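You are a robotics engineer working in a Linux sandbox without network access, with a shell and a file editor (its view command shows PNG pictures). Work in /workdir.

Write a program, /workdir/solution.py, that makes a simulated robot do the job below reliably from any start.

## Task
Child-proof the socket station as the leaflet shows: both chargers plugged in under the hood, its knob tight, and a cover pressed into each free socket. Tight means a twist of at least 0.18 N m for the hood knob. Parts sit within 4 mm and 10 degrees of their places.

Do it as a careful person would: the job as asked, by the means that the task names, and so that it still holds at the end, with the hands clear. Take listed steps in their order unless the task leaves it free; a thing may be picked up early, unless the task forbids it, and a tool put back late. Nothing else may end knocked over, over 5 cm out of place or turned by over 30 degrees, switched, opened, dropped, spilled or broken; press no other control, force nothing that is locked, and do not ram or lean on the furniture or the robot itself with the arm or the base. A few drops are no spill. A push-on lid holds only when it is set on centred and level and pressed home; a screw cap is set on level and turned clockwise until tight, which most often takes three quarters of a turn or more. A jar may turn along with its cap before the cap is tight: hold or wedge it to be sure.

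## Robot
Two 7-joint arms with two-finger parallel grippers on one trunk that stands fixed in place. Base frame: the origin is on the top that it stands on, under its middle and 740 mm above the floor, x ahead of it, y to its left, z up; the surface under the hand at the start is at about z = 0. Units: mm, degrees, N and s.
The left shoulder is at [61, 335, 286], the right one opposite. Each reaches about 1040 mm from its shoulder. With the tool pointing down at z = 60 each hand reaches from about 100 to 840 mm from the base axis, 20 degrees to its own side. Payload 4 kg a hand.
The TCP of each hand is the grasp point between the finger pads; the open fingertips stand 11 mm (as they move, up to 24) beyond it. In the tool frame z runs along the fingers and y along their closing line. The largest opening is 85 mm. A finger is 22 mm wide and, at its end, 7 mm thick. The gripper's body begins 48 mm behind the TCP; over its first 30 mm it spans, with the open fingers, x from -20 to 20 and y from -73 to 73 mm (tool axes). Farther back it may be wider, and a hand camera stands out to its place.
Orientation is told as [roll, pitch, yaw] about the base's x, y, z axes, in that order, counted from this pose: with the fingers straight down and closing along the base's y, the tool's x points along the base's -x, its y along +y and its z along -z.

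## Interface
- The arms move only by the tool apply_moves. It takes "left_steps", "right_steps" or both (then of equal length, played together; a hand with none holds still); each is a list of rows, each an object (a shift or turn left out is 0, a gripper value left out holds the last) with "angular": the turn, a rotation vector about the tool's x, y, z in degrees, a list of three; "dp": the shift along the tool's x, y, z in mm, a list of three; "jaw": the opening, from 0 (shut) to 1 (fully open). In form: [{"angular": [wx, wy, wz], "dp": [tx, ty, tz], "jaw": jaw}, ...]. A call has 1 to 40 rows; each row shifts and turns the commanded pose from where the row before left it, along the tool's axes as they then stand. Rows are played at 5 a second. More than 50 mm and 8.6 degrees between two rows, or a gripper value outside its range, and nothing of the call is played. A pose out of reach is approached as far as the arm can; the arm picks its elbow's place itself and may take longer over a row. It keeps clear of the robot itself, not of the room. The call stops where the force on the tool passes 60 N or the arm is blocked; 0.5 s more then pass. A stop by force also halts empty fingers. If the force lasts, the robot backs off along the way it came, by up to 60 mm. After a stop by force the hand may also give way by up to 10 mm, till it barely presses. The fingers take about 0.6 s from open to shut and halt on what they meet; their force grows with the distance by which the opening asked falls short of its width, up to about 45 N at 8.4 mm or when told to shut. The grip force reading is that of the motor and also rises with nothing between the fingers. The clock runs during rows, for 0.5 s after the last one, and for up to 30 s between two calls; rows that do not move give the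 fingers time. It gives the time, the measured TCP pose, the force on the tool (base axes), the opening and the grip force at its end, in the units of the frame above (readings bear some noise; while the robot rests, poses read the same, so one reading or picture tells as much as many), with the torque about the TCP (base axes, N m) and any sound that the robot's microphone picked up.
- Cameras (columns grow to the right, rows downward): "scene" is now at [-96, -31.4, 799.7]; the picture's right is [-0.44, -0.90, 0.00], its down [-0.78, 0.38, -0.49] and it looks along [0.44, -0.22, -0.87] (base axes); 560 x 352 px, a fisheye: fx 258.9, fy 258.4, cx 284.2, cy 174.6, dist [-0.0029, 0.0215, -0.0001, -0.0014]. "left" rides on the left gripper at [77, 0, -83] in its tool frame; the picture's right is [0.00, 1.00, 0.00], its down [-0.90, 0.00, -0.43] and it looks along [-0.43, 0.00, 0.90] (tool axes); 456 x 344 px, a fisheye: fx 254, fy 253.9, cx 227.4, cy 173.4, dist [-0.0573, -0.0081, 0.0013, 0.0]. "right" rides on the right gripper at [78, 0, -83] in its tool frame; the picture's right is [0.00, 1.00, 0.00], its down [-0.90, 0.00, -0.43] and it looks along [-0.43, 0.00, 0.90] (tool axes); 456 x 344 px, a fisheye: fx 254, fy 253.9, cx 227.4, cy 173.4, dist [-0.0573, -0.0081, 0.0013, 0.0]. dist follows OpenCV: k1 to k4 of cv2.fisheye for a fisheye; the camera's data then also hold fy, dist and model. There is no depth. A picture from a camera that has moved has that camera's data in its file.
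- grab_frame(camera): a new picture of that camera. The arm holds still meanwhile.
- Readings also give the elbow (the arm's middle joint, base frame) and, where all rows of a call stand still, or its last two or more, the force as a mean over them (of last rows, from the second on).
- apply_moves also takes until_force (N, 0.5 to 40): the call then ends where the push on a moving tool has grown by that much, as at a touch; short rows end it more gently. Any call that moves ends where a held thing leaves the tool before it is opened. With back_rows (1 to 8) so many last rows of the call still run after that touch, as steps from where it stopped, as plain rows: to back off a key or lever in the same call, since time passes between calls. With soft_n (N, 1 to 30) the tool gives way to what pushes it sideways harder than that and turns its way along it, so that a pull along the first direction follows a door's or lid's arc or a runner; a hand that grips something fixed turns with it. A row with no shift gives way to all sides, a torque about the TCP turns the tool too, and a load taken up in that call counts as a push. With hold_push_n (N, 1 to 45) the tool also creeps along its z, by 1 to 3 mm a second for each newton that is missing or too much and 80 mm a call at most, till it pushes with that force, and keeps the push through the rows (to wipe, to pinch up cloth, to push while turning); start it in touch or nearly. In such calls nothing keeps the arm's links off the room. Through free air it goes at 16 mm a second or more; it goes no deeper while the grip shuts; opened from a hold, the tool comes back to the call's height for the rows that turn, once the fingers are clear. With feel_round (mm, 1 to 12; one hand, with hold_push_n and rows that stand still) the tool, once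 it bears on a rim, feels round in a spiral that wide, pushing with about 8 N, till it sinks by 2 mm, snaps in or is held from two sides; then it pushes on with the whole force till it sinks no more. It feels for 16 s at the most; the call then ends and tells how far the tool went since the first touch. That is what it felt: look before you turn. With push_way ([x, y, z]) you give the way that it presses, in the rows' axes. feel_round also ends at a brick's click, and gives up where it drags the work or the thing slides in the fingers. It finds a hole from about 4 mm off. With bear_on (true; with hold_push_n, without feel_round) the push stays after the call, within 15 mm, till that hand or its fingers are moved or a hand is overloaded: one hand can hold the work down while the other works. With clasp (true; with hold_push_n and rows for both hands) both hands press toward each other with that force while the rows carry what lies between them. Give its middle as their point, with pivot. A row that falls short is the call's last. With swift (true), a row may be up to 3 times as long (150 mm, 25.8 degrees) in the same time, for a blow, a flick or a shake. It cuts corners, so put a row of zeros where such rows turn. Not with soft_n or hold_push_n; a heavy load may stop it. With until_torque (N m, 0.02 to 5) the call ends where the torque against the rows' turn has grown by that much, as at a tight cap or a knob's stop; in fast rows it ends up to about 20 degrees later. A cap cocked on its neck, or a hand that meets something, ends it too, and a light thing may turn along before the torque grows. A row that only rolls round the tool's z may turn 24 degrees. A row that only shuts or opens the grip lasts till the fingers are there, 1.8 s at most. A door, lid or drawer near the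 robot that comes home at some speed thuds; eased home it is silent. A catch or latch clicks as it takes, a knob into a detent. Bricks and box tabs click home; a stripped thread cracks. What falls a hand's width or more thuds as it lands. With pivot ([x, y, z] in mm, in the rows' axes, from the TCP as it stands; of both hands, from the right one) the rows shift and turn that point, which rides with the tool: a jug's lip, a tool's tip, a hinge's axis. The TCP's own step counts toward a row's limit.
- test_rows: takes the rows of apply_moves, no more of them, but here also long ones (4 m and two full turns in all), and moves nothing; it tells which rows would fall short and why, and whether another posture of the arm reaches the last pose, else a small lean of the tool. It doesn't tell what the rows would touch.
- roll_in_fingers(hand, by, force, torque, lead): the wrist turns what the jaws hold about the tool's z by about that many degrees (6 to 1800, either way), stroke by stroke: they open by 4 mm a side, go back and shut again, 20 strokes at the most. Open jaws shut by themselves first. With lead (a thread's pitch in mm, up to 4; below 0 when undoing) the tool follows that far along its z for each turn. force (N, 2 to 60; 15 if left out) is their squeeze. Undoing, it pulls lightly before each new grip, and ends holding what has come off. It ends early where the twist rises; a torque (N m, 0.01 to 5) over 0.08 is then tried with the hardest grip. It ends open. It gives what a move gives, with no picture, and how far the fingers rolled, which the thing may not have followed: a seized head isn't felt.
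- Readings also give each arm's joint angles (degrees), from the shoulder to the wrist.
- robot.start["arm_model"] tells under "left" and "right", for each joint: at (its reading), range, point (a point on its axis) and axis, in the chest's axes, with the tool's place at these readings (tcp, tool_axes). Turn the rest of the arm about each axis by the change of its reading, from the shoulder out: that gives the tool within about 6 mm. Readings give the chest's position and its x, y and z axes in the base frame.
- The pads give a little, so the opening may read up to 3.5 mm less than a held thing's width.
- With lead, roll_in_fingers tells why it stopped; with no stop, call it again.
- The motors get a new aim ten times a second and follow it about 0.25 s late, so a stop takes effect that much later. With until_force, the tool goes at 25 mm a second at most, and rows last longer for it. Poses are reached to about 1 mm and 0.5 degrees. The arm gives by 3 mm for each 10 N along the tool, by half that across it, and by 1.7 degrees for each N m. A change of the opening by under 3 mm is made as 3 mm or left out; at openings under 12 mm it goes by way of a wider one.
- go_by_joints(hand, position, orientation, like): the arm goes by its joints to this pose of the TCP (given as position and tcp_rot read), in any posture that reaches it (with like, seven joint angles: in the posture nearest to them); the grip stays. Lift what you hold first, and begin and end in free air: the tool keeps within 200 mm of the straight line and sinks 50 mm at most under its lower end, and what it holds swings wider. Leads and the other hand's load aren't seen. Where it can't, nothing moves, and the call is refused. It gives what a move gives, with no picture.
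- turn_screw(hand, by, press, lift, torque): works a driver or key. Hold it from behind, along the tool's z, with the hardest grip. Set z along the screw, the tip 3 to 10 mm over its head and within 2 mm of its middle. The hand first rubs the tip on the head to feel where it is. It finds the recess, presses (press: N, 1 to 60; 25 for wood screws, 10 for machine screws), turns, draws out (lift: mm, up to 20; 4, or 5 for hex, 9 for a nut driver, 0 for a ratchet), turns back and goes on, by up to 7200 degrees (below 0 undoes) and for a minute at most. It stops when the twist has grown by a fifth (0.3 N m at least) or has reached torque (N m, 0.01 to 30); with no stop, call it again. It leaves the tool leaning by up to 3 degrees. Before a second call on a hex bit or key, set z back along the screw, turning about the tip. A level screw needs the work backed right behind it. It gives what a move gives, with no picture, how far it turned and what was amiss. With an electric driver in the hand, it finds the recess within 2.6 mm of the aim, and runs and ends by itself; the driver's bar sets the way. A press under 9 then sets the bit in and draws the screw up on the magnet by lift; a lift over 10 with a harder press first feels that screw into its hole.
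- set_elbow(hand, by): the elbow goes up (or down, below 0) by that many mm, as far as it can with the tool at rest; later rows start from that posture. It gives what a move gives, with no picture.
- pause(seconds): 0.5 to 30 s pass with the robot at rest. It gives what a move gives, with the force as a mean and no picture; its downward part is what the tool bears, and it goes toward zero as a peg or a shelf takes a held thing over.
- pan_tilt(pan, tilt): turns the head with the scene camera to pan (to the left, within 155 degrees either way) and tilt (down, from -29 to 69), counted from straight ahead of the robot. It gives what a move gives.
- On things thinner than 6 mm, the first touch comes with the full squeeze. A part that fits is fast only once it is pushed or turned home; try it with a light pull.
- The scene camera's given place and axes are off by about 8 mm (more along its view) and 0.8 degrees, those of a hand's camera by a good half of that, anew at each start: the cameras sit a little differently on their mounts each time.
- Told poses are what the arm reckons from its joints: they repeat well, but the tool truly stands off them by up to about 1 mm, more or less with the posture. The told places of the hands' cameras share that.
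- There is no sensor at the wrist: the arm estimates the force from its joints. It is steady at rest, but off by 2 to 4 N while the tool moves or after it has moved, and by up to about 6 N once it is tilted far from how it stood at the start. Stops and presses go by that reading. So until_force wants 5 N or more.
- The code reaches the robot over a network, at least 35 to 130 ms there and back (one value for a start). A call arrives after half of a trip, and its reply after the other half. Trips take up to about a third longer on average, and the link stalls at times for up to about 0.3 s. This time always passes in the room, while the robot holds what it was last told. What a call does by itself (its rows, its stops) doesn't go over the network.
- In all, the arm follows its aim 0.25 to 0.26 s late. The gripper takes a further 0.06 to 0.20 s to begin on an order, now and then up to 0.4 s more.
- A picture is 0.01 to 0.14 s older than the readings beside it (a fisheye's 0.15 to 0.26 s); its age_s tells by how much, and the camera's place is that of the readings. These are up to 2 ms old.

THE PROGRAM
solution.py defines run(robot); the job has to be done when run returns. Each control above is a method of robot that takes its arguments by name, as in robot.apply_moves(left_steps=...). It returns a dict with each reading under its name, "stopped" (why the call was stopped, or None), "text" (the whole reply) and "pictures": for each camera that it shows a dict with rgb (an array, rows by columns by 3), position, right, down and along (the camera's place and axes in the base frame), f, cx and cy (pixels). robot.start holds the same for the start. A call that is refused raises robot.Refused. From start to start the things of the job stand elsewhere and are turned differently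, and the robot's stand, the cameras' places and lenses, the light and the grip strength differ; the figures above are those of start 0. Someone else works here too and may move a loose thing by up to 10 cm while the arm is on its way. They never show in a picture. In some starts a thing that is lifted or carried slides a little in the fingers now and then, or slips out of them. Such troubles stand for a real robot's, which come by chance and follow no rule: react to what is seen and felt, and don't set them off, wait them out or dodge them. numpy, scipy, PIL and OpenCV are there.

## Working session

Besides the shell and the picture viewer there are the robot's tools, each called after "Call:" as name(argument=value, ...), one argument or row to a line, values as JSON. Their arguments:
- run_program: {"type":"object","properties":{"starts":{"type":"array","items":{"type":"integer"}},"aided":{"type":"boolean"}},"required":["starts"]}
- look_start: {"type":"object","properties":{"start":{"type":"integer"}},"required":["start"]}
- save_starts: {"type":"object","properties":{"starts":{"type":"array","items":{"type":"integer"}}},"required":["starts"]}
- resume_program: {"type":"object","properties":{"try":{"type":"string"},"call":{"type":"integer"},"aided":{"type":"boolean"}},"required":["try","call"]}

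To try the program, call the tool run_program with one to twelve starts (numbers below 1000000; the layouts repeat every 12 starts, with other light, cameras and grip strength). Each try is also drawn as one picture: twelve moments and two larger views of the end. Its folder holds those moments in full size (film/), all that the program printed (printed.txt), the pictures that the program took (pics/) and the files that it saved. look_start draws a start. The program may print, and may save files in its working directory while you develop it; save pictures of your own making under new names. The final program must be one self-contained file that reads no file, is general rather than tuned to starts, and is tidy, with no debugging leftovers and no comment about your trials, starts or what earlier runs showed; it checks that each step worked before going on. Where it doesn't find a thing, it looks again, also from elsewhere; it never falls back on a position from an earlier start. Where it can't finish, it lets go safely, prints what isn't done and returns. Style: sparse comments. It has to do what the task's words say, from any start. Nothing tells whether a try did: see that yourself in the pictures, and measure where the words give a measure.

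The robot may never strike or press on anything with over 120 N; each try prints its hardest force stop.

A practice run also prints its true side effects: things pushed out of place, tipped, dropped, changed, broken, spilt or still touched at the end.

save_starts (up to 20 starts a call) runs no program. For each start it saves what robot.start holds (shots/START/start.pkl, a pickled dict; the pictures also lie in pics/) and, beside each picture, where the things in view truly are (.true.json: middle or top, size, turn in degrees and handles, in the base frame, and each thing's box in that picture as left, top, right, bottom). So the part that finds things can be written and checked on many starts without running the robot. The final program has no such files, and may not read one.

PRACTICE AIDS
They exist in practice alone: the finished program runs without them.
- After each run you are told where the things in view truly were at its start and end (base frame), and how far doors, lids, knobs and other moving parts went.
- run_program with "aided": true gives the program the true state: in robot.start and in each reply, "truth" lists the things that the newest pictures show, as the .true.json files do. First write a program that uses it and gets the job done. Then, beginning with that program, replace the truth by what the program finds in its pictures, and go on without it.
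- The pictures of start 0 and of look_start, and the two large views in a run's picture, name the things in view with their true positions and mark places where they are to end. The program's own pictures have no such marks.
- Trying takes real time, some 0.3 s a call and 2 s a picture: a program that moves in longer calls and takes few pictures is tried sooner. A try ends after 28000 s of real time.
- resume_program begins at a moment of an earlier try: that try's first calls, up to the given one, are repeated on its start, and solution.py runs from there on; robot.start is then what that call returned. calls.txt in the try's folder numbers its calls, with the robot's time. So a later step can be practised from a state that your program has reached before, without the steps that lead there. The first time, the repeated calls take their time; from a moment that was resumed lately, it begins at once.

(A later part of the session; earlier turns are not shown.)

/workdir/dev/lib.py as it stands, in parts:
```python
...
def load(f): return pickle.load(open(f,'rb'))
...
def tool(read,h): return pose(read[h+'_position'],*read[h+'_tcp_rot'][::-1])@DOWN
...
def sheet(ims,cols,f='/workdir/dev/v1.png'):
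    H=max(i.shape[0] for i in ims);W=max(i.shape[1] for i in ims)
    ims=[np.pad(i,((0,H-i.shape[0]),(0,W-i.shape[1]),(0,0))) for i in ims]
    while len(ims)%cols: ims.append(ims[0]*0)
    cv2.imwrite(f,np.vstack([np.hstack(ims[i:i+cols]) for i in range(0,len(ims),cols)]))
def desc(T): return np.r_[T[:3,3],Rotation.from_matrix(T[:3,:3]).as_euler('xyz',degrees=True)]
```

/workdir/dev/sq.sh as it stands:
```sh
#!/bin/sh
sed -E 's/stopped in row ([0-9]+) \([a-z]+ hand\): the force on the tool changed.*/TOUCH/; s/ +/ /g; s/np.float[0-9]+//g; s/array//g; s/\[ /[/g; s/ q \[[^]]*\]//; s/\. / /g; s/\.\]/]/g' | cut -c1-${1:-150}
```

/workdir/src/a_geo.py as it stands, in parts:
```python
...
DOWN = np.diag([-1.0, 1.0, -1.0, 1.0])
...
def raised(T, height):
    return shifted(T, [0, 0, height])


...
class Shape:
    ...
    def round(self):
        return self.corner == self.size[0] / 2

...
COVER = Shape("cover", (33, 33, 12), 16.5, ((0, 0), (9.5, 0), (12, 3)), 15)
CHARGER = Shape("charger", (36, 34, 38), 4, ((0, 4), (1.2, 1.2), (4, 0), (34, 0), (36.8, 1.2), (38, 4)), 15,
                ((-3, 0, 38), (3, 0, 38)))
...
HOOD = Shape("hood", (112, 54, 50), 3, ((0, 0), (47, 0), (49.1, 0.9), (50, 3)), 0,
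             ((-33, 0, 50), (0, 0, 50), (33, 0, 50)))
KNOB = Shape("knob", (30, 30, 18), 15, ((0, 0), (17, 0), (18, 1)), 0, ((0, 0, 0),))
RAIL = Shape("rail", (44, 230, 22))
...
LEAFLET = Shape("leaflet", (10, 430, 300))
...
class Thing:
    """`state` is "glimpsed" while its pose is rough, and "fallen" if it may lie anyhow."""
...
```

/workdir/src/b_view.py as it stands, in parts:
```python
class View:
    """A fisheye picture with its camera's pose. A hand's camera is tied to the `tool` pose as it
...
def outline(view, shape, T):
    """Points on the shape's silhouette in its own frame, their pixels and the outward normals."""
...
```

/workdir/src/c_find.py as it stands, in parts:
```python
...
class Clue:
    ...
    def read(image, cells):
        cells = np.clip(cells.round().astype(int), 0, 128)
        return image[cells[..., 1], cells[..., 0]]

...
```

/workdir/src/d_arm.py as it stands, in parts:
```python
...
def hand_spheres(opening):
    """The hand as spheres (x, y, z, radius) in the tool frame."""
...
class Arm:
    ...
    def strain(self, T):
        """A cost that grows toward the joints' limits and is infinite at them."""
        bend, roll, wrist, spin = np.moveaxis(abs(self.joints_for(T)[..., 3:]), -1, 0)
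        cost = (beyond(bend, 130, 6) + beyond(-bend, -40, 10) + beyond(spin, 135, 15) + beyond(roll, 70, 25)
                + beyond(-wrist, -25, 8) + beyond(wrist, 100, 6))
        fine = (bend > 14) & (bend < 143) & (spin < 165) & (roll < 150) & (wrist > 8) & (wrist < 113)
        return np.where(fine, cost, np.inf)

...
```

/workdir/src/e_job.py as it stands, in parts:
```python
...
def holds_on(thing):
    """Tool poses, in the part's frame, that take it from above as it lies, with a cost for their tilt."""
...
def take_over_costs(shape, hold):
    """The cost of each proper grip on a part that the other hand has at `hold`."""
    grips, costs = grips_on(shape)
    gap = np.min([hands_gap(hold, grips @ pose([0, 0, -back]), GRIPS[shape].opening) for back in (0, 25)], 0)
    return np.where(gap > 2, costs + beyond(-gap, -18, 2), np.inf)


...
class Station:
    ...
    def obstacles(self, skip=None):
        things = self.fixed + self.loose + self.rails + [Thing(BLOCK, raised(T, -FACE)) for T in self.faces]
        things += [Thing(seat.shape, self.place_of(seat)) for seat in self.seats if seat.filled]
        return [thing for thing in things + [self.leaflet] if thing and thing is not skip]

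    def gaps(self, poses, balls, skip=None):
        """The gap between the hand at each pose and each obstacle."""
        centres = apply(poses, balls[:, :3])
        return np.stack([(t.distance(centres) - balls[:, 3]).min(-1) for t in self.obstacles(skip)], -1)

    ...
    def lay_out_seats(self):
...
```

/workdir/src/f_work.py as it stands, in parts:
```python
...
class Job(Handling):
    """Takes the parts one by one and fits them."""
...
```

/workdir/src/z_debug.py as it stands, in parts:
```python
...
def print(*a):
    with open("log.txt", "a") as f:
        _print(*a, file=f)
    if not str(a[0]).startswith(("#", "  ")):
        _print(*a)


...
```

```bash
cd /workdir && cat runs/023_start22/log.txt | dev/sq.sh 220 | sed -n 1,400p | grep -v "^#.* look " | awk 'NR>60' | head -210
```

```text
 grip [0 0 36.01 0 0 180 ] 1.3499095876110967
#67 157s swing r [311 -233 173 -4 8 -89] err [-0.4 0.3 -0 ] [-0.2 0 -0.2] F [0 -0 -0] w 42.8
#68 159s swing r [313 -76 158 -4 5 -87] err [-0.2 0.3 0.2] [0.1 -0.1 -0 ] F [0 -0 -1] w 42.8
#69 161s swing r [314 81 143 -3 2 -86] err [0 0.3 -0.4] [0 -0.1 0.1] F [-0 0 -1] w 42.8
#70 163s swing r [316 238 128 0 0 -86] err [-0.2 -0.3 -0.8] [-0 -0.1 -0 ] F [-1 1 -0] w 42.8
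 stand cover [149.11 224.4 22 0 0 34.62] 0.98 | mine-true [1.1 -0.6 -0.5] yaw -85.0 tilt 0
 rail ((0.49), ([231.94, 231.25]), (94.6))
 stand cover [204.51 228.68 22 0 0 46.11] 0.95 | mine-true [0.5 -0.3 -0.5] yaw -85.0 tilt 0
 stand charger [260.22 232.96 22 0 0 95.44] 0.87 | mine-true [1.2 -0 -0.5] yaw -85.0 tilt 0
 stand charger [315.76 237.77 22 0 0 95.3 ] 0.98 | mine-true [0.8 -0.2 -0.5] yaw -85.0 tilt 0
 stand hood [324.09 337.39 0 0 0 16.7 ] 1.0 | mine-true [1.1 -0.6 0 ] yaw -73.0 tilt 0
 stand knob [216.98 320.33 0 0 0 175.16] 0.95 | mine-true [1 -0.7 -0 ] yaw 176.0 tilt 0
#74 166s push r [316 238 88 0 0 -85] err [0.3 -0.4 -0.2] [-0 -0.1 -0 ] F [1 2 0] w 42.8
#75 168s push r [316 238 58 0 0 -85] err [0.3 -0.1 -0.1] [-0 -0.1 -0 ] F [-0 1 1] w 42.8
 stand charger [315.56 238.21 22 0 0 95.5 ] 0.82 | mine-true [0.6 0.2 -0.5] yaw -85.0 tilt 0
#78 170s jaw r [316 238 58 0 0 -85] err [0.4 -0.1 0.2] [-0.1 0 -0 ] F [-0 1 1] w 33.9
#81 173s push r [316 238 82 0 0 -85] err [-0.2 0.1 -0.3] [-0 -0.1 -0 ] F [0 0 -2] w 33.9
#82 174s push r [316 238 122 0 0 -85] err [-0.3 -0.1 0.1] [-0 -0.1 -0 ] F [-0 0 -2] w 33.9
#83 175s push r [316 238 130 0 0 -85] err [-0.6 0 0.1] [-0.1 -0.1 -0 ] F [1 0 -2] w 33.9
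#84 178s swing r [237 118 130 0 17 -90] err [-0.3 -0.2 0 ] [0.2 -0.1 -0.1] F [-1 1 -1] w 33.9
#85 179s push r [237 118 125 0 17 -90] err [-0.3 -0.3 0.1] [0.2 -0.2 -0.1] F [-0 0 1] w 33.9
#86 180s jaw r [237 118 125 0 17 -90] err [-0.2 -0.2 0.2] [0.2 -0.1 -0.1] F [-0 0 2] w 41.7
#88 183s jaw r [237 118 125 0 17 -90] err [-0.3 -0.2 0.2] [0.2 -0.1 -0.1] F [-0 0 2] w 0.0
Setback: the charger slipped out of the fingers.
#89 185s push r [237 117 150 -0 17 -90] err [0 0.9 0.1] [0 0 0] F [-0 0 -2] w 0.0
#90 188s swing r [290 -30 300 0 0 -120] err [0.4 0.1 0.2] [0.2 -0.1 0.1] F [-0 1 -1] w 0.0
#91 191s swing r [430 -420 500 0 0 180] err [-0.1 -0.6 0 ] [0.3 0.2 -0.1] F [0 2 -2] w 0.0
#95 197s swing r [290 -30 300 0 0 -120] err [-0.5 0.1 0.2] [-0.1 -0.1 0.2] F [1 -0 0] w 0.0
#96 199s jaw r [290 -30 300 0 0 -120] err [-0.3 0.1 -0.3] [-0 -0.1 -0.2] F [2 -0 0] w 85.1
#97 201s swing r [226 91 244 3 6 -128] err [0.2 0 0.3] [-0 0 -0.1] F [-0 -2 -0] w 85.1
#98 203s swing r [161 212 188 0 12 -135] err [0.4 -0 -0.4] [-0.2 -0.2 -0.2] F [0 1 -0] w 85.1
 stand cover [148.54 224.18 22 0 0 44.91] 0.94 | mine-true [0.5 -0.8 -0.5] yaw -85.0 tilt 0
 rail ((0.63), ([232.37, 231.04]), (94.4))
 stand cover [204.22 228.95 22 0 0 135.9 ] 1.0 | mine-true [0.2 -0.1 -0.5] yaw -85.0 tilt 0
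 stand charger [260.36 233.23 22 0 0 95.28] 0.87 | mine-true [1.4 0.2 -0.5] yaw -85.0 tilt 0
 stand hood [286.9 325.89 0 0 0 137.86] 0.04 | mine-true [-36.1 -12.1 0 ] yaw -73.0 tilt 0
 stand knob [216.75 320.24 0 0 0 45.88] 0.87 | mine-true [0.7 -0.8 -0 ] yaw 176.0 tilt 0
#101 206s swing r [198 61 188 2 6 -123] err [-0.4 -0.4 -0.3] [0.3 0.1 0 ] F [-1 1 -1] w 85.1
#102 209s swing r [235 -89 188 -0 2 -112] err [-0.1 0.3 0 ] [0 0.2 0.2] F [-1 2 -0] w 85.1
#103 212s swing r [272 -239 188 -4 4 -101] err [-0.2 -0.1 -0.1] [-0.3 -0.2 0.2] F [-0 2 0] w 85.1
#104 216s swing r [309 -390 188 0 12 -90] err [-0.1 -0.2 0.5] [0.2 0 0.2] F [1 2 -0] w 85.1
 stand cover [229.83 -368.01 22 0 0 62.67] 0.84 | mine-true [0.8 -0 -0.5] yaw -89.0 tilt 0
 rail ((0.7), ([313.66, -366.94]), (90.7))
 stand cover [397.08 -365.89 22 0 0 92.35] 0.84 | mine-true [0.1 0.1 -0.5] yaw -89.0 tilt 0
 stand cover [285.3 -367.5 22 0 0 89.7] 1.0 | mine-true [0.3 0.5 -0.5] yaw -89.0 tilt 0
 stand cover [341.38 -366.65 22 0 0 45.6 ] 0.88 | mine-true [0.4 0.3 -0.5] yaw -89.0 tilt 0
#107 221s swing r [286 -263 191 -6 3 -112] err [0.1 -0.2 0.1] [-0.2 -0 -0.2] F [1 -0 -1] w 85.1
#108 225s swing r [263 -136 194 -1 -2 -134] err [-0.1 -0 -0.3] [-0 0.2 0.1] F [0 0 -1] w 85.1
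#109 228s swing r [240 -9 197 4 3 -157] err [-0.4 0 -0.2] [-0.1 0.1 -0.2] F [1 -1 -0] w 85.1
#110 231s swing r [218 117 200 0 12 180] err [0.2 0 -0.2] [-0.2 0.1 0.1] F [2 0 -2] w 85.1
 stand cover [149.2 223.93 22 0 0 16.11] 0.64 | mine-true [1.2 -1.1 -0.5] yaw -85.0 tilt 0
 rail ((0.46), ([233.66, 226.01]), (95.1))
 stand cover [204.61 228.72 22 0 0 134.73] 0.91 | mine-true [0.6 -0.3 -0.5] yaw -85.0 tilt 0
 stand charger [260.25 233.13 22 0 0 92.76] 0.95 | mine-true [1.2 0.1 -0.5] yaw -85.0 tilt 0
 stand hood [323.99 338.06 -0 0 0 16.56] 0.99 | mine-true [1 0.1 0 ] yaw -73.0 tilt 0
 stand knob [216.39 320.55 0 0 0 115.23] 0.95 | mine-true [0.4 -0.5 -0 ] yaw 176.0 tilt 0
#113 234s jaw r [218 117 200 0 12 180] err [0.3 -0.2 -0.1] [-0.2 0.1 0.1] F [2 0 -2] w 85.1
#114 241s swing r [160 126 98 0 -35 0] err [0 -0.4 -0.7] [0.3 -0.3 0 ] F [-0 1 0] w 85.1
#117 245s swing r [171 118 98 2 -18 -62] err [-0.2 0.3 1 ] [0.1 -0.1 0 ] F [1 1 -2] w 85.1
#118 247s swing r [181 110 98 -14 -13 -118] err [0.2 0.2 0.3] [0 0.1 0.2] F [-0 -1 -2] w 85.1
#119 250s swing r [192 101 98 -24 -28 -176] err [0.2 0.1 0.1] [0.1 0.1 -0.1] F [-1 1 -0] w 85.1
#120 253s swing r [202 93 98 0 -35 105] err [-0.3 -0.1 -0.1] [0 0.2 0 ] F [-1 2 1] w 85.1
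#123 255s push r [202 93 130 0 -35 105] err [0.1 0.2 0.4] [0 0.2 0 ] F [-2 2 -2] w 85.1
#124 257s swing r [200 110 130 -19 -38 165] err [0 0.4 0.3] [0 0 0.1] F [0 2 0] w 85.1
#125 259s swing r [198 126 130 -23 -30 -148] err [0.3 0.6 0.5] [0 0.2 -0.3] F [0 -1 -0] w 85.1
#126 261s swing r [196 143 130 -14 -29 -113] err [-0.5 -0.3 -0.2] [0.3 -0 0.1] F [1 -0 -2] w 85.1
#127 263s swing r [194 159 130 0 -35 -90] err [-0.1 -0.2 -0.9] [-0.2 0.1 -0.1] F [1 -1 -0] w 85.1
#128 264s push r [194 159 98 0 -35 -90] err [0.1 -0.3 -0.4] [-0.1 0.1 0 ] F [1 0 -0] w 85.1
#131 266s swing r [194 159 98 0 -35 -90] err [0.1 -0.3 -0.1] [-0.1 0.1 0 ] F [1 0 -0] w 85.1
 study charger pic 27 [193.69 125.69 21.28] [213.51 121.56 23.93 -104.96 -0.62 87.38] 0.17 | mine-true [-34.6 33.1 -31 ] yaw -40.0 tilt 90
#134 271s jaw r [194 159 98 0 -35 -90] err [0.1 -0.2 -0.1] [-0.1 0.1 0 ] F [2 0 -0] w 85.1
#135 273s push r [229 159 150 0 -35 -90] err [0.5 -0.2 0.4] [-0.1 0.1 0 ] F [1 -0 -2] w 85.1
#136 275s swing r [217 103 230 0 -27 -60] err [-0.8 0.3 0.5] [-0 0.1 -0.3] F [1 0 -1] w 85.1
#137 277s push r [210 103 137 0 -27 -60] err [0.2 -0.4 -0.5] [0.1 -0.1 -0.2] F [2 -0 1] w 85.1
#140 280s swing r [215 90 136 -9 -18 -100] err [0.3 0.3 0.1] [-0.1 0.2 0.1] F [-0 0 -2] w 85.1
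#141 282s swing r [220 77 135 -19 -20 -143] err [-0 -0.6 -0.1] [-0 -0 -0.1] F [-1 1 -0] w 85.1
#142 284s swing r [225 65 134 -19 -31 168] err [0.5 0.1 0.4] [0.2 -0.1 -0 ] F [-0 1 -2] w 85.1
#143 286s swing r [230 52 133 0 -35 105] err [0.1 -0.3 0.5] [-0.1 0.1 0.2] F [-2 2 -1] w 85.1
#146 289s swing r [227 68 133 -17 -36 162] err [0.1 -0.4 -0.4] [-0 -0 0] F [-1 2 -0] w 85.1
#147 291s swing r [225 85 133 -19 -30 -152] err [-0.2 -0 -0.1] [-0 -0 -0.2] F [1 0 -2] w 85.1
#148 294s swing r [221 117 133 0 -35 -90] err [0.4 0.3 -0.1] [0.3 0.2 -0 ] F [2 -1 -1] w 85.1
#151 298s swing r [225 85 133 -19 -30 -152] err [-0 0.3 0.1] [0.1 -0.2 0.1] F [-0 0 -1] w 85.1
#152 299s swing r [227 68 133 -17 -36 162] err [-0.1 0.2 -0.1] [0.3 -0.1 0.1] F [-0 0 0] w 85.1
#153 302s swing r [230 52 133 0 -35 105] err [-0.5 -0.2 0.3] [-0 -0 0.1] F [0 2 -0] w 85.1
 study charger pic 31 [220.91 83.95 56.11] [239.52 100.57 52.44 164.46 -89.38 -87.81] 0.92 | mine-true [-0.1 0.4 0.3] yaw -40.0 tilt 90
 loose [('cover', 's', [230.0, -368.0]), ('cover', 's', [397.0, -366.0]), ('cover', 's', [285.0, -368.0]), ('cover', 's', [341.0, -367.0]), ('cover', 's', [149.0, 224.0]), ('cover', 's', [205.0, 229.0]), ('charger', 's',
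 plan charger [239.52 100.57] [240.42 122.8 ] [20.66 1000 ]
#156 308s swing r [245 31 175 -20 -32 152] err [0.2 -0.7 -0.2] [-0.2 -0.1 -0.1] F [-0 1 0] w 85.1
#157 310s swing r [260 11 217 -25 -18 -173] err [-0.4 0.1 0.2] [-0.1 0 0 ] F [0 1 -1] w 85.1
#158 313s swing r [290 -30 300 0 0 -120] err [-0.2 0.2 0.3] [0.1 0 0.2] F [0 0 -1] w 85.1
#159 316s swing r [430 -420 500 0 0 180] err [-0.2 -1 0.1] [0.3 0.1 -0 ] F [1 1 -1] w 85.1
#160 320s swing l [290 30 300 0 0 120] err [-0.6 0 -0.1] [-0 0.1 0.2] F [1 -1 -0] w 85.1
#161 321s jaw l [290 30 300 0 0 120] err [-0.4 0.1 0 ] [-0 0.1 0.2] F [1 -1 0] w 42.8
 grip [6.45 0 38.49 0 24 0 ] 19.660259632542562
#162 323s swing l [260 47 214 -4 -33 100] err [-0.3 0.3 0.3] [0.2 -0 0.1] F [-0 0 1] w 42.8
#163 325s swing l [231 63 128 0 -67 76] err [-0.5 -0.1 -0.3] [0.1 -0 0 ] F [-2 1 1] w 42.8
 stand charger [239.49 100.65 52.44 164.46 -89.38 -87.19] 0.87 | mine-true [-0 0.4 0.3] yaw -40.0 tilt 90
#167 328s push l [231 63 103 0 -67 77] err [0.2 0.3 -1 ] [0.1 -0 0 ] F [-1 1 0] w 42.8
#168 330s push l [231 63 58 0 -67 77] err [0.3 0.1 0.4] [0.1 -0 0 ] F [-2 -0 0] w 42.8
 stand charger [237.99 100.7 52.44 164.46 -89.38 -85.66] 0.68 | mine-true [-1.2 0.4 0.3] yaw -40.0 tilt 90
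#171 333s jaw l [231 63 58 0 -67 77] err [0.3 -0 0.6] [0.1 -0 0 ] F [-2 -1 0] w 33.9
#174 336s push l [231 63 82 0 -67 77] err [0.3 0.3 0.8] [0.1 0.1 0 ] F [-1 1 -1] w 33.9
#175 337s push l [231 63 122 0 -67 77] err [0.2 0.5 0.4] [0.1 0.1 0 ] F [-1 -0 -1] w 33.9
#176 338s push l [231 63 130 0 -67 77] err [0.1 0.2 0.4] [0.1 0.1 0 ] F [-2 1 -0] w 33.9
#177 343s swing l [239 93 136 42 -5 34] err [0.1 0.1 -0.2] [-0.3 0.2 -0.2] F [-0 1 -1] w 33.9
#178 347s swing l [248 123 142 0 24 -0] err [-0.2 -0.2 0 ] [-0 -0.1 0.1] F [1 -2 -0] w 33.9
 in hand [-1.46 -0.28 -16.11 0 2.69 -0 ] | mine-true [16 -0.9 -16.5] yaw -180.0 tilt 1 face [0.27 0.19 -0.01] 3
#181 349s push l [241 128 114 0 21 -0] err [0.1 0.2 0.4] [-0.1 -0.1 0 ] F [1 -2 0] w 33.9
#182 352s push l [241 128 95 0 21 -0] err [0.2 -0.1 0.1] [-0.1 -0.1 0.1] F [3 0 1] w 33.9
Setback: the charger is not held as it should be.
#183 354s push l [241 128 145 0 21 -0] err [0.1 0.2 -0.2] [0 0 0] F [1 -1 -1] w 33.9
#184 357s swing l [140 100 130 0 0 0] err [-0.2 0 -0.1] [-0.1 0.1 0.3] F [0 -2 -0] w 33.9
#185 360s push l [140 100 20 0 0 0] err [0.1 0.5 40.5] [-0.1 0.1 0.2] F [1 -2 1] w 33.9 TOUCH
#186 362s jaw l [140 100 60 0 0 -0] err [0 0 -0.1] [0 0 0] F [1 -2 0] w 42.8
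#187 363s push l [140 100 120 0 0 -0] err [-0.2 -0.5 -0.1] [0 0 0] F [0 -2 1] w 42.8
#188 366s swing l [215 65 210 0 0 60] err [0.1 -0.5 0.4] [0.2 -0 0.1] F [-0 -0 1] w 42.8
#189 370s swing l [290 30 300 0 0 120] err [0.1 -0.1 0.4] [0 0 -0.2] F [0 -1 0] w 42.8
#190 374s swing l [430 420 500 0 0 180] err [0.1 0.7 -0.3] [-0.2 -0.2 0.2] F [0 -1 0] w 42.8
#194 379s swing r [290 -30 300 0 0 -120] err [-0.4 0.3 -0.1] [-0.1 -0 0.1] F [1 1 0] w 85.1
#195 382s swing r [226 91 244 3 6 -128] err [-0.7 0.5 0.1] [-0 -0.1 -0.3] F [1 0 0] w 85.1
#196 384s swing r [161 211 188 0 12 -135] err [-0.4 0.1 -0.4] [-0.1 -0.2 0.2] F [1 -1 0] w 85.1
 stand cover [148.47 224.3 22 0 0 52.71] 0.94 | mine-true [0.5 -0.7 -0.5] yaw -85.0 tilt 0
 rail ((0.64), ([232.21, 231.24]), (94.7))
 stand cover [204.14 229.05 22 0 0 45.6 ] 1.0 | mine-true [0.1 0 -0.5] yaw -85.0 tilt 0
 stand charger [260.18 233.63 22 0 0 94.24] 0.86 | mine-true [1.2 0.6 -0.5] yaw -85.0 tilt 0
 stand hood [285.47 316.53 0 0 0 135.3 ] 0.16 | mine-true [-37.5 -21.5 0 ] yaw -73.0 tilt 0
 stand knob [216.77 320.38 0 0 0 87.67] 0.89 | mine-true [0.8 -0.6 -0 ] yaw 176.0 tilt 0
#199 387s swing r [198 61 188 2 6 -123] err [0.5 -0.6 0.2] [-0 0.3 0.1] F [0 2 0] w 85.1
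#200 389s swing r [235 -89 188 -0 2 -112] err [-0.2 -0.4 -0.2] [-0.2 -0 -0 ] F [0 1 -1] w 85.1
#201 393s swing r [272 -239 188 -4 4 -101] err [-0.2 -0.3 0.1] [-0.3 -0.1 0.4] F [0 2 1] w 85.1
#202 396s swing r [309 -390 188 0 12 -90] err [0.3 -0.1 0.3] [-0.1 -0.2 -0 ] F [-1 3 -1] w 85.1
 stand cover [230.06 -368 22 0 0 64.14] 0.82 | mine-true [1.1 -0 -0.5] yaw -89.0 tilt 0
 rail ((0.71), ([313.97, -366.67]), (91.1))
 stand cover [397.41 -365.49 22 0 0 45.08] 0.74 | mine-true [0.4 0.5 -0.5] yaw -89.0 tilt 0
 stand cover [341.63 -366.5 22 0 0 90.83] 0.94 | mine-true [0.6 0.5 -0.5] yaw -89.0 tilt 0
 stand cover [285.5 -367.2 22 0 0 89.42] 1.0 | mine-true [0.5 0.8 -0.5] yaw -89.0 tilt 0
#205 402s swing r [263 -265 191 -9 2 -119] err [0 0.2 -0.5] [-0.2 0.1 -0 ] F [1 0 0] w 85.1
#206 406s swing r [217 -140 194 -1 -6 -149] err [0.1 -0.1 -0.2] [0.2 -0.2 -0.2] F [2 0 -1] w 85.1
#207 410s swing r [170 -15 197 7 1 -179] err [0.3 0.1 -0.2] [-0.2 0 -0.2] F [1 -0 0] w 85.1
#208 414s swing r [124 110 200 0 12 150] err [-0.3 -0.1 -0.4] [0.1 0 -0.3] F [1 -0 -1] w 85.1
 stand cover [148.47 224.4 22 0 0 60.97] 0.89 | mine-true [0.5 -0.6 -0.5] yaw -85.0 tilt 0
 rail ((0.38), ([232.79, 225.88]), (94.0))
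 stand cover [204.21 228.71 22 0 0 143.92] 0.91 | mine-true [0.2 -0.3 -0.5] yaw -85.0 tilt 0
 stand charger [259.88 233.09 22 0 0 93.6 ] 0.91 | mine-true [0.9 0.1 -0.5] yaw -85.0 tilt 0
 stand knob [216.65 320.88 0 0 0 89.97] 1.0 | mine-true [0.6 -0.1 -0 ] yaw 176.0 tilt 0
 stand knob [294.51 217.86 0 0 0 4.7 ] 0.24 | mine-true [78.5 -103.1 0 ] yaw 176.0 tilt 0
#211 416s jaw r [124 110 200 0 12 150] err [-0.3 -0.2 -0.4] [0.1 0 -0.3] F [1 -0 -1] w 85.1
#212 418s push r [124 110 340 0 12 150] err [-0.4 -0.1 0.3] [0.2 -0 -0.3] F [0 0 -0] w 85.1
#213 426s swing r [61 117 300 0 -35 -45] err [0.2 -0 0.2] [-0.1 0.1 0 ] F [0 -1 -1] w 85.1
#214 428s push r [61 117 97 0 -35 -45] err [0.2 -0.1 -0.6] [-0.1 0.1 0 ] F [1 -0 0] w 85.1
#217 432s swing r [82 84 104 0 -5 -105] err [0.4 0.4 -0.3] [0.1 -0 -0.1] F [-1 1 -1] w 85.1
#220 436s swing r [101 123 97 0 -35 -120] err [0.3 -0.4 -0.1] [-0.2 -0.1 -0 ] F [2 0 -2] w 85.1
#223 439s swing r [107 100 97 -8 -36 -157] err [-0.3 0.3 0.3] [-0 0 0.3] F [2 0 -0] w 85.1
#224 441s swing r [113 77 97 0 -35 150] err [0.3 0.1 -0.1] [0.2 -0.1 0.2] F [-0 2 -2] w 85.1
 study charger pic 43 [84.23 93.52 20.06] [114.04 92.59 17.94 -105.32 89.47 74 ] 0.75 | mine-true [0.5 -0.3 -0.1] yaw -41.0 tilt 90
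 loose [('hood', 'g', [328.0, 340.0]), ('cover', 's', [230.0, -368.0]), ('cover', 's', [397.0, -365.0]), ('cover', 's', [342.0, -367.0]), ('cover', 's', [285.0, -367.0]), ('cover', 's', [148.0, 224.0]), ('cover', 's', [2
 plan charger [114.04 92.59] [300.42 122.82] [1001 1000]
 holds [(inf), (inf)]
#227 447s jaw r [113 77 97 0 -35 150] err [-0 0.3 -0.2] [0.1 -0.1 0 ] F [-0 2 -2] w 43.1
Setback: the charger could not be taken.
#228 449s push r [113 77 147 -0 -35 150] err [-0.1 -0.5 0.5] [0 0 0] F [-0 1 -3] w 43.1
#229 451s swing r [202 24 224 -16 -16 -157] err [0.4 -0.2 0.2] [0.3 0 0.2] F [-0 2 -1] w 43.1
#230 453s swing r [290 -30 300 0 0 -120] err [0.1 -0.3 -0.2] [0.2 0 0.2] F [-1 1 -1] w 43.1
#231 457s swing r [430 -420 500 0 0 180] err [-0.3 -0.4 0.3] [0.2 0.1 -0 ] F [1 2 -2] w 43.1
#235 463s swing r [290 -30 300 0 0 -120] err [-0.3 -0.1 -0.7] [0 0.2 -0.1] F [1 1 -0] w 43.1
#236 464s jaw r [290 -30 300 0 0 -120] err [0 -0.1 -0.1] [0.1 0.2 -0.1] F [0 1 -1] w 85.1
#237 466s swing r [225 91 244 3 6 -128] err [-0.3 -0.1 -0 ] [-0.1 -0.1 -0.1] F [1 0 -0] w 85.1
#238 468s swing r [160 211 188 0 12 -135] err [-0.3 0.1 -0.2] [-0.1 -0.2 -0.1] F [0 0 -0] w 85.1
 stand cover [148.49 224.44 22 0 0 44.86] 0.9 | mine-true [0.5 -0.6 -0.5] yaw -85.0 tilt 0
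 rail ((0.64), ([232.24, 231.29]), (94.9))
 stand cover [204.25 229.15 22 0 0 45.88] 1.0 | mine-true [0.2 0.2 -0.5] yaw -85.0 tilt 0
 stand charger [260.26 233.6 22 0 0 93.64] 0.9 | mine-true [1.3 0.6 -0.5] yaw -85.0 tilt 0
 stand hood [284.13 316.11 0 0 0 136.69] 0.14 | mine-true [-38.9 -21.9 0 ] yaw -73.0 tilt 0
 stand knob [216.85 320.63 0 0 0 42.71] 0.87 | mine-true [0.9 -0.4 0 ] yaw 176.0 tilt 0
#241 472s swing r [198 61 188 2 6 -123] err [0 0.3 0.4] [0.1 0 0 ] F [1 1 -0] w 85.1
#242 474s swing r [235 -89 188 -0 2 -112] err [-0 -0.1 -0.3] [-0.1 -0.1 -0 ] F [1 4 -1] w 85.1
#243 478s swing r [272 -240 188 -4 4 -101] err [0.2 0.2 0.1] [-0.3 -0.1 0.1] F [1 2 -1] w 85.1
#244 481s swing r [309 -390 188 0 12 -90] err [-0.2 -0.5 -0.1] [0.2 -0 -0.2] F [-0 2 -2] w 85.1
 stand cover [229.8 -368.1 22 0 0 67.47] 0.76 | mine-true [0.8 -0.1 -0.5] yaw -89.0 tilt 0
 rail ((0.71), ([313.66, -366.82]), (91.0))
 stand cover [397.04 -365.75 22 0 0 135.59] 0.82 | mine-true [0 0.2 -0.5] yaw -89.0 tilt 0
 stand cover [341.43 -366.69 22 0 0 90.77] 0.92 | mine-true [0.4 0.3 -0.5] yaw -89.0 tilt 0
 stand cover [285.39 -367.35 22 0 0 89.75] 0.98 | mine-true [0.4 0.6 -0.5] yaw -89.0 tilt 0
#247 486s swing r [226 -182 190 3 18 -74] err [-0.1 0.3 -0 ] [0.2 -0.1 0.1] F [1 -0 -0] w 85.1
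#248 488s swing r [143 26 191 0 25 -60] err [-0.7 0.2 -0.5] [-0.1 -0.1 0.2] F [0 -1 1] w 85.1
 stand cover [203.34 228.38 22 0 0 37.09] 0.95 | mine-true [-0.7 -0.6 -0.5] yaw -85.0 tilt 0
 rail ((0.35), ([231.82, 225.54]), (93.1))
 stand cover [147.71 223.77 22 0 0 113.8 ] 0.86 | mine-true [-0.3 -1.2 -0.5] yaw -85.0 tilt 0
 stand charger [259.35 233.23 22 0 0 88.15] 0.84 | mine-true [0.4 0.2 -0.5] yaw -85.0 tilt 0
#251 490s jaw r [143 26 191 0 25 -60] err [-0.1 -0.2 -0.3] [-0.2 -0.1 0.2] F [0 -1 1] w 85.1
#252 492s push r [188 26 191 0 25 -60] err [0.6 -0.8 -0.5] [-0.1 -0.1 0.3] F [-2 1 -0] w 85.1
#253 500s swing r [168 89 105 0 -5 -165] err [0.3 -0.2 0.1] [0.3 -0.1 -0.2] F [0 0 1] w 85.1
#254 502s push r [76 89 105 0 -5 -165] err [0.1 -0.3 0.2] [-0 0 -0.1] F [1 2 -0] w 85.1
#257 508s swing r [61 115 99 0 -35 -45] err [-0.4 0 -0.1] [-0 -0.1 0.2] F [0 -0 0] w 85.1
#260 510s swing r [61 115 99 0 -35 -45] err [-0.2 -0.1 -0 ] [-0 -0.1 0.2] F [0 0 0] w 85.1
#263 514s swing r [82 82 105 0 -5 -105] err [0.5 -0.3 0.2] [0.2 -0 -0.1] F [0 1 -2] w 85.1
 study charger pic 51 [84.95 91.19 21.49] [114.2 92.72 18.76 -179.11 88.76 0.36] 0.79 | mine-true [0.7 -0.2 0.5] yaw -41.0 tilt 90
 loose [('hood', 'g', [328.0, 340.0]), ('knob', 's', [217.0, 321.0]), ('cover', 's', [230.0, -368.0]), ('cover', 's', [397.0, -366.0]), ('cover', 's', [341.0, -367.0]), ('cover', 's', [285.0, -367.0]), ('cover', 's', [20
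 plan charger [114.2 92.72] [300.42 122.82] [1001 1000]
 holds [(inf), (inf)]
#266 520s jaw r [82 82 105 0 -5 -105] err [0.3 -0.3 -0 ] [0.1 -0.1 -0.2] F [0 1 -2] w 43.7
Setback: the charger could not be taken.
#267 522s push r [83 82 150 -0 -5 -105] err [-0.7 0.2 0.3] [-0 0.1 -0 ] F [1 1 -2] w 43.7
#268 525s swing r [290 -30 300 0 0 -120] err [0.3 -0.3 0.9] [0.2 0.2 0.1] F [-0 2 -1] w 43.7
#269 528s swing r [430 -420 500 0 0 180] err [-0.4 -0.3 -0.1] [-0.1 0.1 0 ] F [1 2 -1] w 43.7
#273 534s swing r [290 -30 300 0 0 -120] err [0.1 0.3 0.2] [-0 0.1 0.1] F [2 -0 0] w 43.7
#274 536s jaw r [290 -30 300 0 0 -120] err [-0.1 0.4 0 ] [0.1 0.1 0.1] F [1 0 0] w 85.1
#275 538s swing r [225 91 244 3 6 -128] err [-0.2 0.2 -0.2] [-0 -0.1 -0.2] F [1 0 1] w 85.1
#276 540s swing r [160 211 188 0 12 -135] err [0.3 0.1 -0.5] [-0.1 0 -0 ] F [0 1 -0] w 85.1
 stand cover [148.3 224.59 22 0 0 44.74] 1.0 | mine-true [0.3 -0.4 -0.5] yaw -85.0 tilt 0
```

```bash
cd /workdir && ls runs/023_start22 | head -100 | tr '\n' ' '; cat dev/lib.py dev/t9.py dev/t11.py
```

```text
calls.txt film film.png log.txt p001.pkl p002.pkl p003.pkl p004.pkl p005.pkl p006.pkl p007.pkl p008.pkl p009.pkl p010.pkl p011.pkl p012.pkl p013.pkl p014.pkl p015.pkl p016.pkl p017.pkl p018.pkl p019.pkl p020.pkl p021.pkl p022.pkl p023.pkl p024.pkl p025.pkl p026.pkl p027.pkl p028.pkl p029.pkl p030.pkl p031.pkl p032.pkl p033.pkl p034.pkl p035.pkl p036.pkl p037.pkl p038.pkl p039.pkl p040.pkl p041.pkl p042.pkl p043.pkl p044.pkl p045.pkl p046.pkl p047.pkl p048.pkl p049.pkl p050.pkl p051.pkl p052.pkl p053.pkl p054.pkl p055.pkl p056.pkl p057.pkl p058.pkl p059.pkl p060.pkl p061.pkl p062.pkl p063.pkl p064.pkl p065.pkl p066.pkl p067.pkl p068.pkl p069.pkl p070.pkl p071.pkl p072.pkl p073.pkl p074.pkl p075.pkl pics printed.txt s0088.pkl s0182.pkl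 s0227.pkl s0266.pkl s0305.pkl s0345.pkl s0386.pkl solution.py import glob,json,pickle,sys
import numpy as np,cv2
np.set_printoptions(precision=2,suppress=True,linewidth=200)
exec(''.join(open(f).read() for f in sorted(glob.glob('/workdir/src/[a-y]_*.py'))))
def load(f): return pickle.load(open(f,'rb'))
def loadpic(f):
    f=f.replace('.png','').replace('.json','')
    d=json.load(open(f+'.json')); d['rgb']=cv2.imread(f+'.png')[...,::-1].copy(); return d
def tool(read,h): return pose(read[h+'_position'],*read[h+'_tcp_rot'][::-1])@DOWN
def crop(v,items,sc=4,half=55,txt=''):
    c=v.project(apply(items[0][1],items[0][0].middle))[0]
    if items[0][0].name in('hood','rail'): sc,half=sc/2.5,half*2.5
    M=np.array([[-sc,0,(c[0]+half)*sc],[0,-sc,(c[1]+half)*sc]])
    n=int(round(2*half*sc)); im=cv2.warpAffine(np.clip(255*(v.rgb/255)**.8,0,255).astype(np.uint8),M,(n,n),flags=cv2.INTER_CUBIC)[...,::-1].copy()
    for (sh,T),col in zip(items,[(0,255,0),(0,0,255),(255,0,0)]*9):
        for p in outline(v,sh,T)[1]:
            q=M@np.r_[p,1]; cv2.circle(im,(int(q[0]*16),int(q[1]*16)),10,col,-1,cv2.LINE_AA,4)
    for i,t in enumerate(txt.split('\n')): cv2.putText(im,t,(3,12+13*i),0,.42,(0,255,255),1)
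    return im
def sheet(ims,cols,f='/workdir/dev/v1.png'):
    H=max(i.shape[0] for i in ims);W=max(i.shape[1] for i in ims)
    ims=[np.pad(i,((0,H-i.shape[0]),(0,W-i.shape[1]),(0,0))) for i in ims]
    while len(ims)%cols: ims.append(ims[0]*0)
    cv2.imwrite(f,np.vstack([np.hstack(ims[i:i+cols]) for i in range(0,len(ims),cols)]))
def desc(T): return np.r_[T[:3,3],Rotation.from_matrix(T[:3,:3]).as_euler('xyz',degrees=True)]
exec(open('/workdir/dev/lib.py').read())
class R: pass
def offline(n):
    r=R(); r.start=load(f'/workdir/shots/{n}/start.pkl'); j=Job(r)
    j.faces=[pose([270,89,34]),pose([270,-210,34])]; j.pitches=[34,30]; j.lay_out_seats()
    T={}
    for f in glob.glob(f'/workdir/shots/{n}/**/*.true.json',recursive=True):
        d=json.load(open(f)); d=d if isinstance(d,list) else d.get('things',d)
        for t in d: T[(t['name'],tuple(np.round(t.get('centre',t.get('middle')),-1)))]=t
    for t in T.values():
        k=t['name'].split()[-1]; c=t['centre']
        if k=='knob': j.loose.append(Thing(KNOB,pose([*c[:2],0])))
        if k=='hood': j.loose.append(Thing(HOOD,pose([*c[:2],0],t['yaw'])))
        if k=='rail': j.rails.append(Thing(RAIL,pose([*c[:2],0],t['yaw'])))
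    return j
if __name__=='__main__':
    for sh in (COVER,KNOB):
        g,c=grips_on(sh)
        for T,t in list(zip(g,TILTS))[1::2]:
            z=np.arange(0,sh.size[2],.1); q=apply(inv(T),np.c_[0*z,0*z,z]); ok=(abs(q[:,0])<11)&(q[:,2]<fingertip(GRIPS[sh].width))
            print(sh.name,t,z[ok].min().round(1),z[ok].max().round(1),end='; ')
        print()
    for n in range(12):
        j=offline(n)
        for s in j.seats: s.filled=s.shape is not KNOB
        j.loose=[t for t in j.loose if t.shape is KNOB]
        if not j.loose: continue
        k=j.loose[0]; out=[]
        for a in j.arms:
            c=j.options(a,k,[j.seats[-1]])[0]; out.append((round(c.min(),1),TILTS[c.argmin()%len(TILTS)]))
        print(n,k.T[:2,3],out)
exec(open('/workdir/dev/lib.py').read())
import re,os
SH={s.name:s for s in (COVER,CHARGER,HOOD,KNOB)}
def views(run,n,k=4):
    D=[load(f'{run}/p{i:03d}.pkl') for i in range(n-k+1,n+1)]
    return [View(d['pic'],tool(d['read'],d['cam']),d['mount'][d['cam']]) for d in D],D
def studies(pat):
    for run in sorted(glob.glob('/workdir/runs/'+pat)):
        for l in open(run+'/log.txt'):
            m=re.match(r'   study (\w+) pic (\d+) \[(.*?)\]',l)
            if m: yield run,SH[m[1]],int(m[2]),np.array(m[3].split(),float)
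def cut(v,img,c,half,n=168):
    p=v.project(c); sc=n/2/half
    M=np.array([[-sc,0,(p[0]+half)*sc],[0,-sc,(p[1]+half)*sc]])
    return cv2.warpAffine(np.clip(img,0,255).astype(np.uint8),M,(n,n),flags=cv2.INTER_CUBIC)
if __name__=='__main__':
    ims=[]
    for run,n,c in (('022_start20',27,(333,190,17)),('022_start22',28,(345,195,27)),('022_start22',53,(345,195,27))):
        V,D=views('/workdir/runs/'+run,n)
        for v in V: ims.append(cut(v,255*(v.rgb[...,::-1]/255)**.8,np.array(c),80,200))
        for v in V: ims.append(cut(v,np.dstack([v.likeness(CHARGER)*127]*3),np.array(c),80,200))
    sheet(ims,4)
```

```bash
cd /workdir && cat > dev/t13.py <<'EOF'
exec(open('/workdir/dev/lib.py').read())
import sys
run=glob.glob('/workdir/runs/'+sys.argv[1]+'*')[0]
SH={s.name:s for s in (COVER,CHARGER,HOOD,KNOB)}
ims=[]
for i in map(int,sys.argv[2:]):
    d=load(f'{run}/p{i:03d}.pkl')
    im=np.clip(255*(d['pic']['rgb']/255)**.8,0,255).astype(np.uint8)[...,::-1].copy()
    if d['cam']!='scene':
        v=View(d['pic'],tool(d['read'],d['cam']),d['mount'][d['cam']])
        for h,(nm,T) in d['held'].items():
            for p in outline(v,SH[nm],tool(d['read'],h)@T)[1]: cv2.circle(im,(int(p[0]*16),int(p[1]*16)),8,(0,255,0),-1,cv2.LINE_AA,4)
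        im=im[::-1,::-1].copy()
    cv2.putText(im,f"{i} {d['cam']}",(3,14),0,.5,(0,255,255),1)
    ims.append(im)
sheet(ims,min(3,len(ims)))
EOF
python3 dev/t13.py 023_start22 32 33 34 35; python3 - <<'EOF'
import pickle
for i in (32,33,34,35):
    d=pickle.load(open(f'/workdir/runs/023_start22/p{i:03d}.pkl','rb'))
    print(i,[(t['centre'],t['yaw'],t['tilt']) for t in d['truth'] if 'charger' in t['name']], d['read']['left_position'], d['read']['left_tcp_rot'], d['read']['left_width'])
EOF
```

```text
32 [([323.0, 338.0, 25.0], -73.0, 0), ([237.0, 89.0, 52.0], -40.0, 90), ([259.0, 233.0, 34.0], -85.0, 0)] [230.3, 62.9, 128.6] [0.4, -66.4, 76.4] 42.8
33 [([323.0, 338.0, 25.0], -73.0, 0), ([237.0, 89.0, 52.0], -40.0, 90), ([259.0, 233.0, 34.0], -85.0, 0)] [231.3, 63.1, 59.1] [0.4, -66.5, 76.8] 42.8
34 [([323.0, 338.0, 25.0], -73.0, 0), ([237.0, 89.0, 52.0], -101.0, 90), ([259.0, 233.0, 34.0], -85.0, 0)] [231.3, 63.0, 59.1] [0.4, -66.6, 76.8] 33.9
35 [([323.0, 338.0, 25.0], -73.0, 0), ([224.0, 123.0, 116.0], -180.0, 1), ([259.0, 233.0, 34.0], -85.0, 0)] [247.8, 122.4, 142.2] [0.0, 23.9, -0.2] 33.9
```

View /workdir/dev/v1.png

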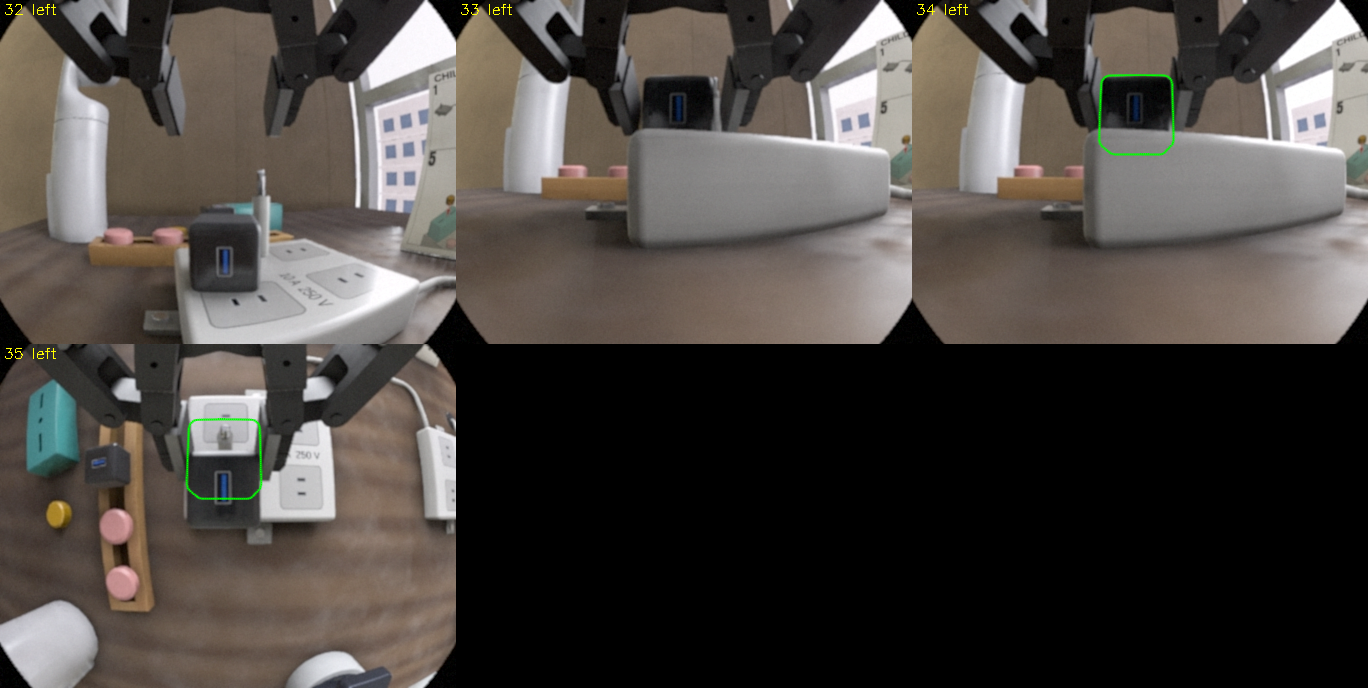

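```bash
cd /workdir && cat > dev/t14.py <<'EOF'
exec(open('/workdir/dev/lib.py').read())
SH={s.name:s for s in (COVER,CHARGER,HOOD,KNOB,RAIL,LEAFLET)}
class R: pass
def restore(f):
    d=load(f); r=R(); r.start=d['start']; j=Job(r)
    j.faces,j.pitches=d['faces'],d['pitches']; j.lay_out_seats()
    for s,x in zip(j.seats,d['filled']): s.filled=x
    j.loose=[Thing(SH[n],T) for n,T in d['loose']]; j.rails=[Thing(RAIL,T) for n,T in d['rails']]
    j.leaflet=Thing(LEAFLET,d['leaflet'][0][1]) if d['leaflet'] else None
    for a,(m,fa,p,aim,held,b) in zip(j.arms,d['arms']): a.mount,a.faces,a.parked,a.aim,a.bias=m,fa,p,aim,b
    return j
if __name__=='__main__':
    j=restore('runs/023_start22/s0227.pkl')
    t=j.loose[-1]; print(t.shape.name,desc(t.T)); t.state='fallen'
    g,tilt=holds_on(t)
    for a in j.arms:
        P=t.T@g
        gp=j.gaps(P,hand_spheres(43))
        names=[o.shape.name for o in j.obstacles()]
        for i in range(len(g)):
            print(a.name,desc(P[i]@DOWN).round(),'strain',a.strain(P[i]).round(1),a.strain(raised(P[i],70)).round(1),'gap',gp[i].min().round(1),names[gp[i].argmin()],'pass',take_over_costs(CHARGER,g[i]).min().round(1))
EOF
python3 dev/t14.py
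```

```text
charger [ 114.04   92.59   17.94 -105.32   89.47   74.  ]
left [ 95.  93.  37.  -1.   0. 179.] strain inf 2.3 gap 4.5 charger pass inf
left [ 90.  93.  36.  -1.  15. 179.] strain inf 2.7 gap -21.5 column pass inf
left [100.  93.  36.  -1. -15. 179.] strain 2.7 0.9 gap 4.5 charger pass inf
left [ 86.  93.  34.  -1.  30. 179.] strain inf 3.2 gap -20.5 column pass inf
left [105.  93.  34.  -1. -30. 180.] strain 0.1 0.0 gap 4.5 charger pass inf
left [95. 93. 37.  1.  0. -1.] strain inf 2.3 gap -19.9 column pass inf
left [100.  93.  36.   1.  15.  -1.] strain 4.5 0.9 gap -6.2 column pass inf
left [ 90.  93.  36.   1. -15.  -1.] strain inf 2.7 gap -21.5 column pass inf
left [105.  93.  34.   1.  30.  -0.] strain inf 1.9 gap 4.5 charger pass inf
left [ 86.  93.  34.   1. -30.  -1.] strain 2.7 1.6 gap -20.5 column pass inf
right [ 95.  93.  37.  -1.   0. 179.] strain 0.0 0.0 gap 4.5 charger pass inf
right [ 90.  93.  36.  -1.  15. 179.] strain 0.0 0.0 gap -21.5 column pass inf
right [100.  93.  36.  -1. -15. 179.] strain 0.0 0.0 gap 4.5 charger pass inf
right [ 86.  93.  34.  -1.  30. 179.] strain 0.3 0.0 gap -20.5 column pass inf
right [105.  93.  34.  -1. -30. 180.] strain 0.0 0.0 gap 4.5 charger pass inf
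right [95. 93. 37.  1.  0. -1.] strain 0.0 0.0 gap -19.9 column pass inf
right [100.  93.  36.   1.  15.  -1.] strain 0.0 0.0 gap -6.2 column pass inf
right [ 90.  93.  36.   1. -15.  -1.] strain 0.0 0.0 gap -21.5 column pass inf
right [105.  93.  34.   1.  30.  -0.] strain 0.4 0.0 gap 4.5 charger pass inf
right [ 86.  93.  34.   1. -30.  -1.] strain 0.0 0.0 gap -20.5 column pass inf
```

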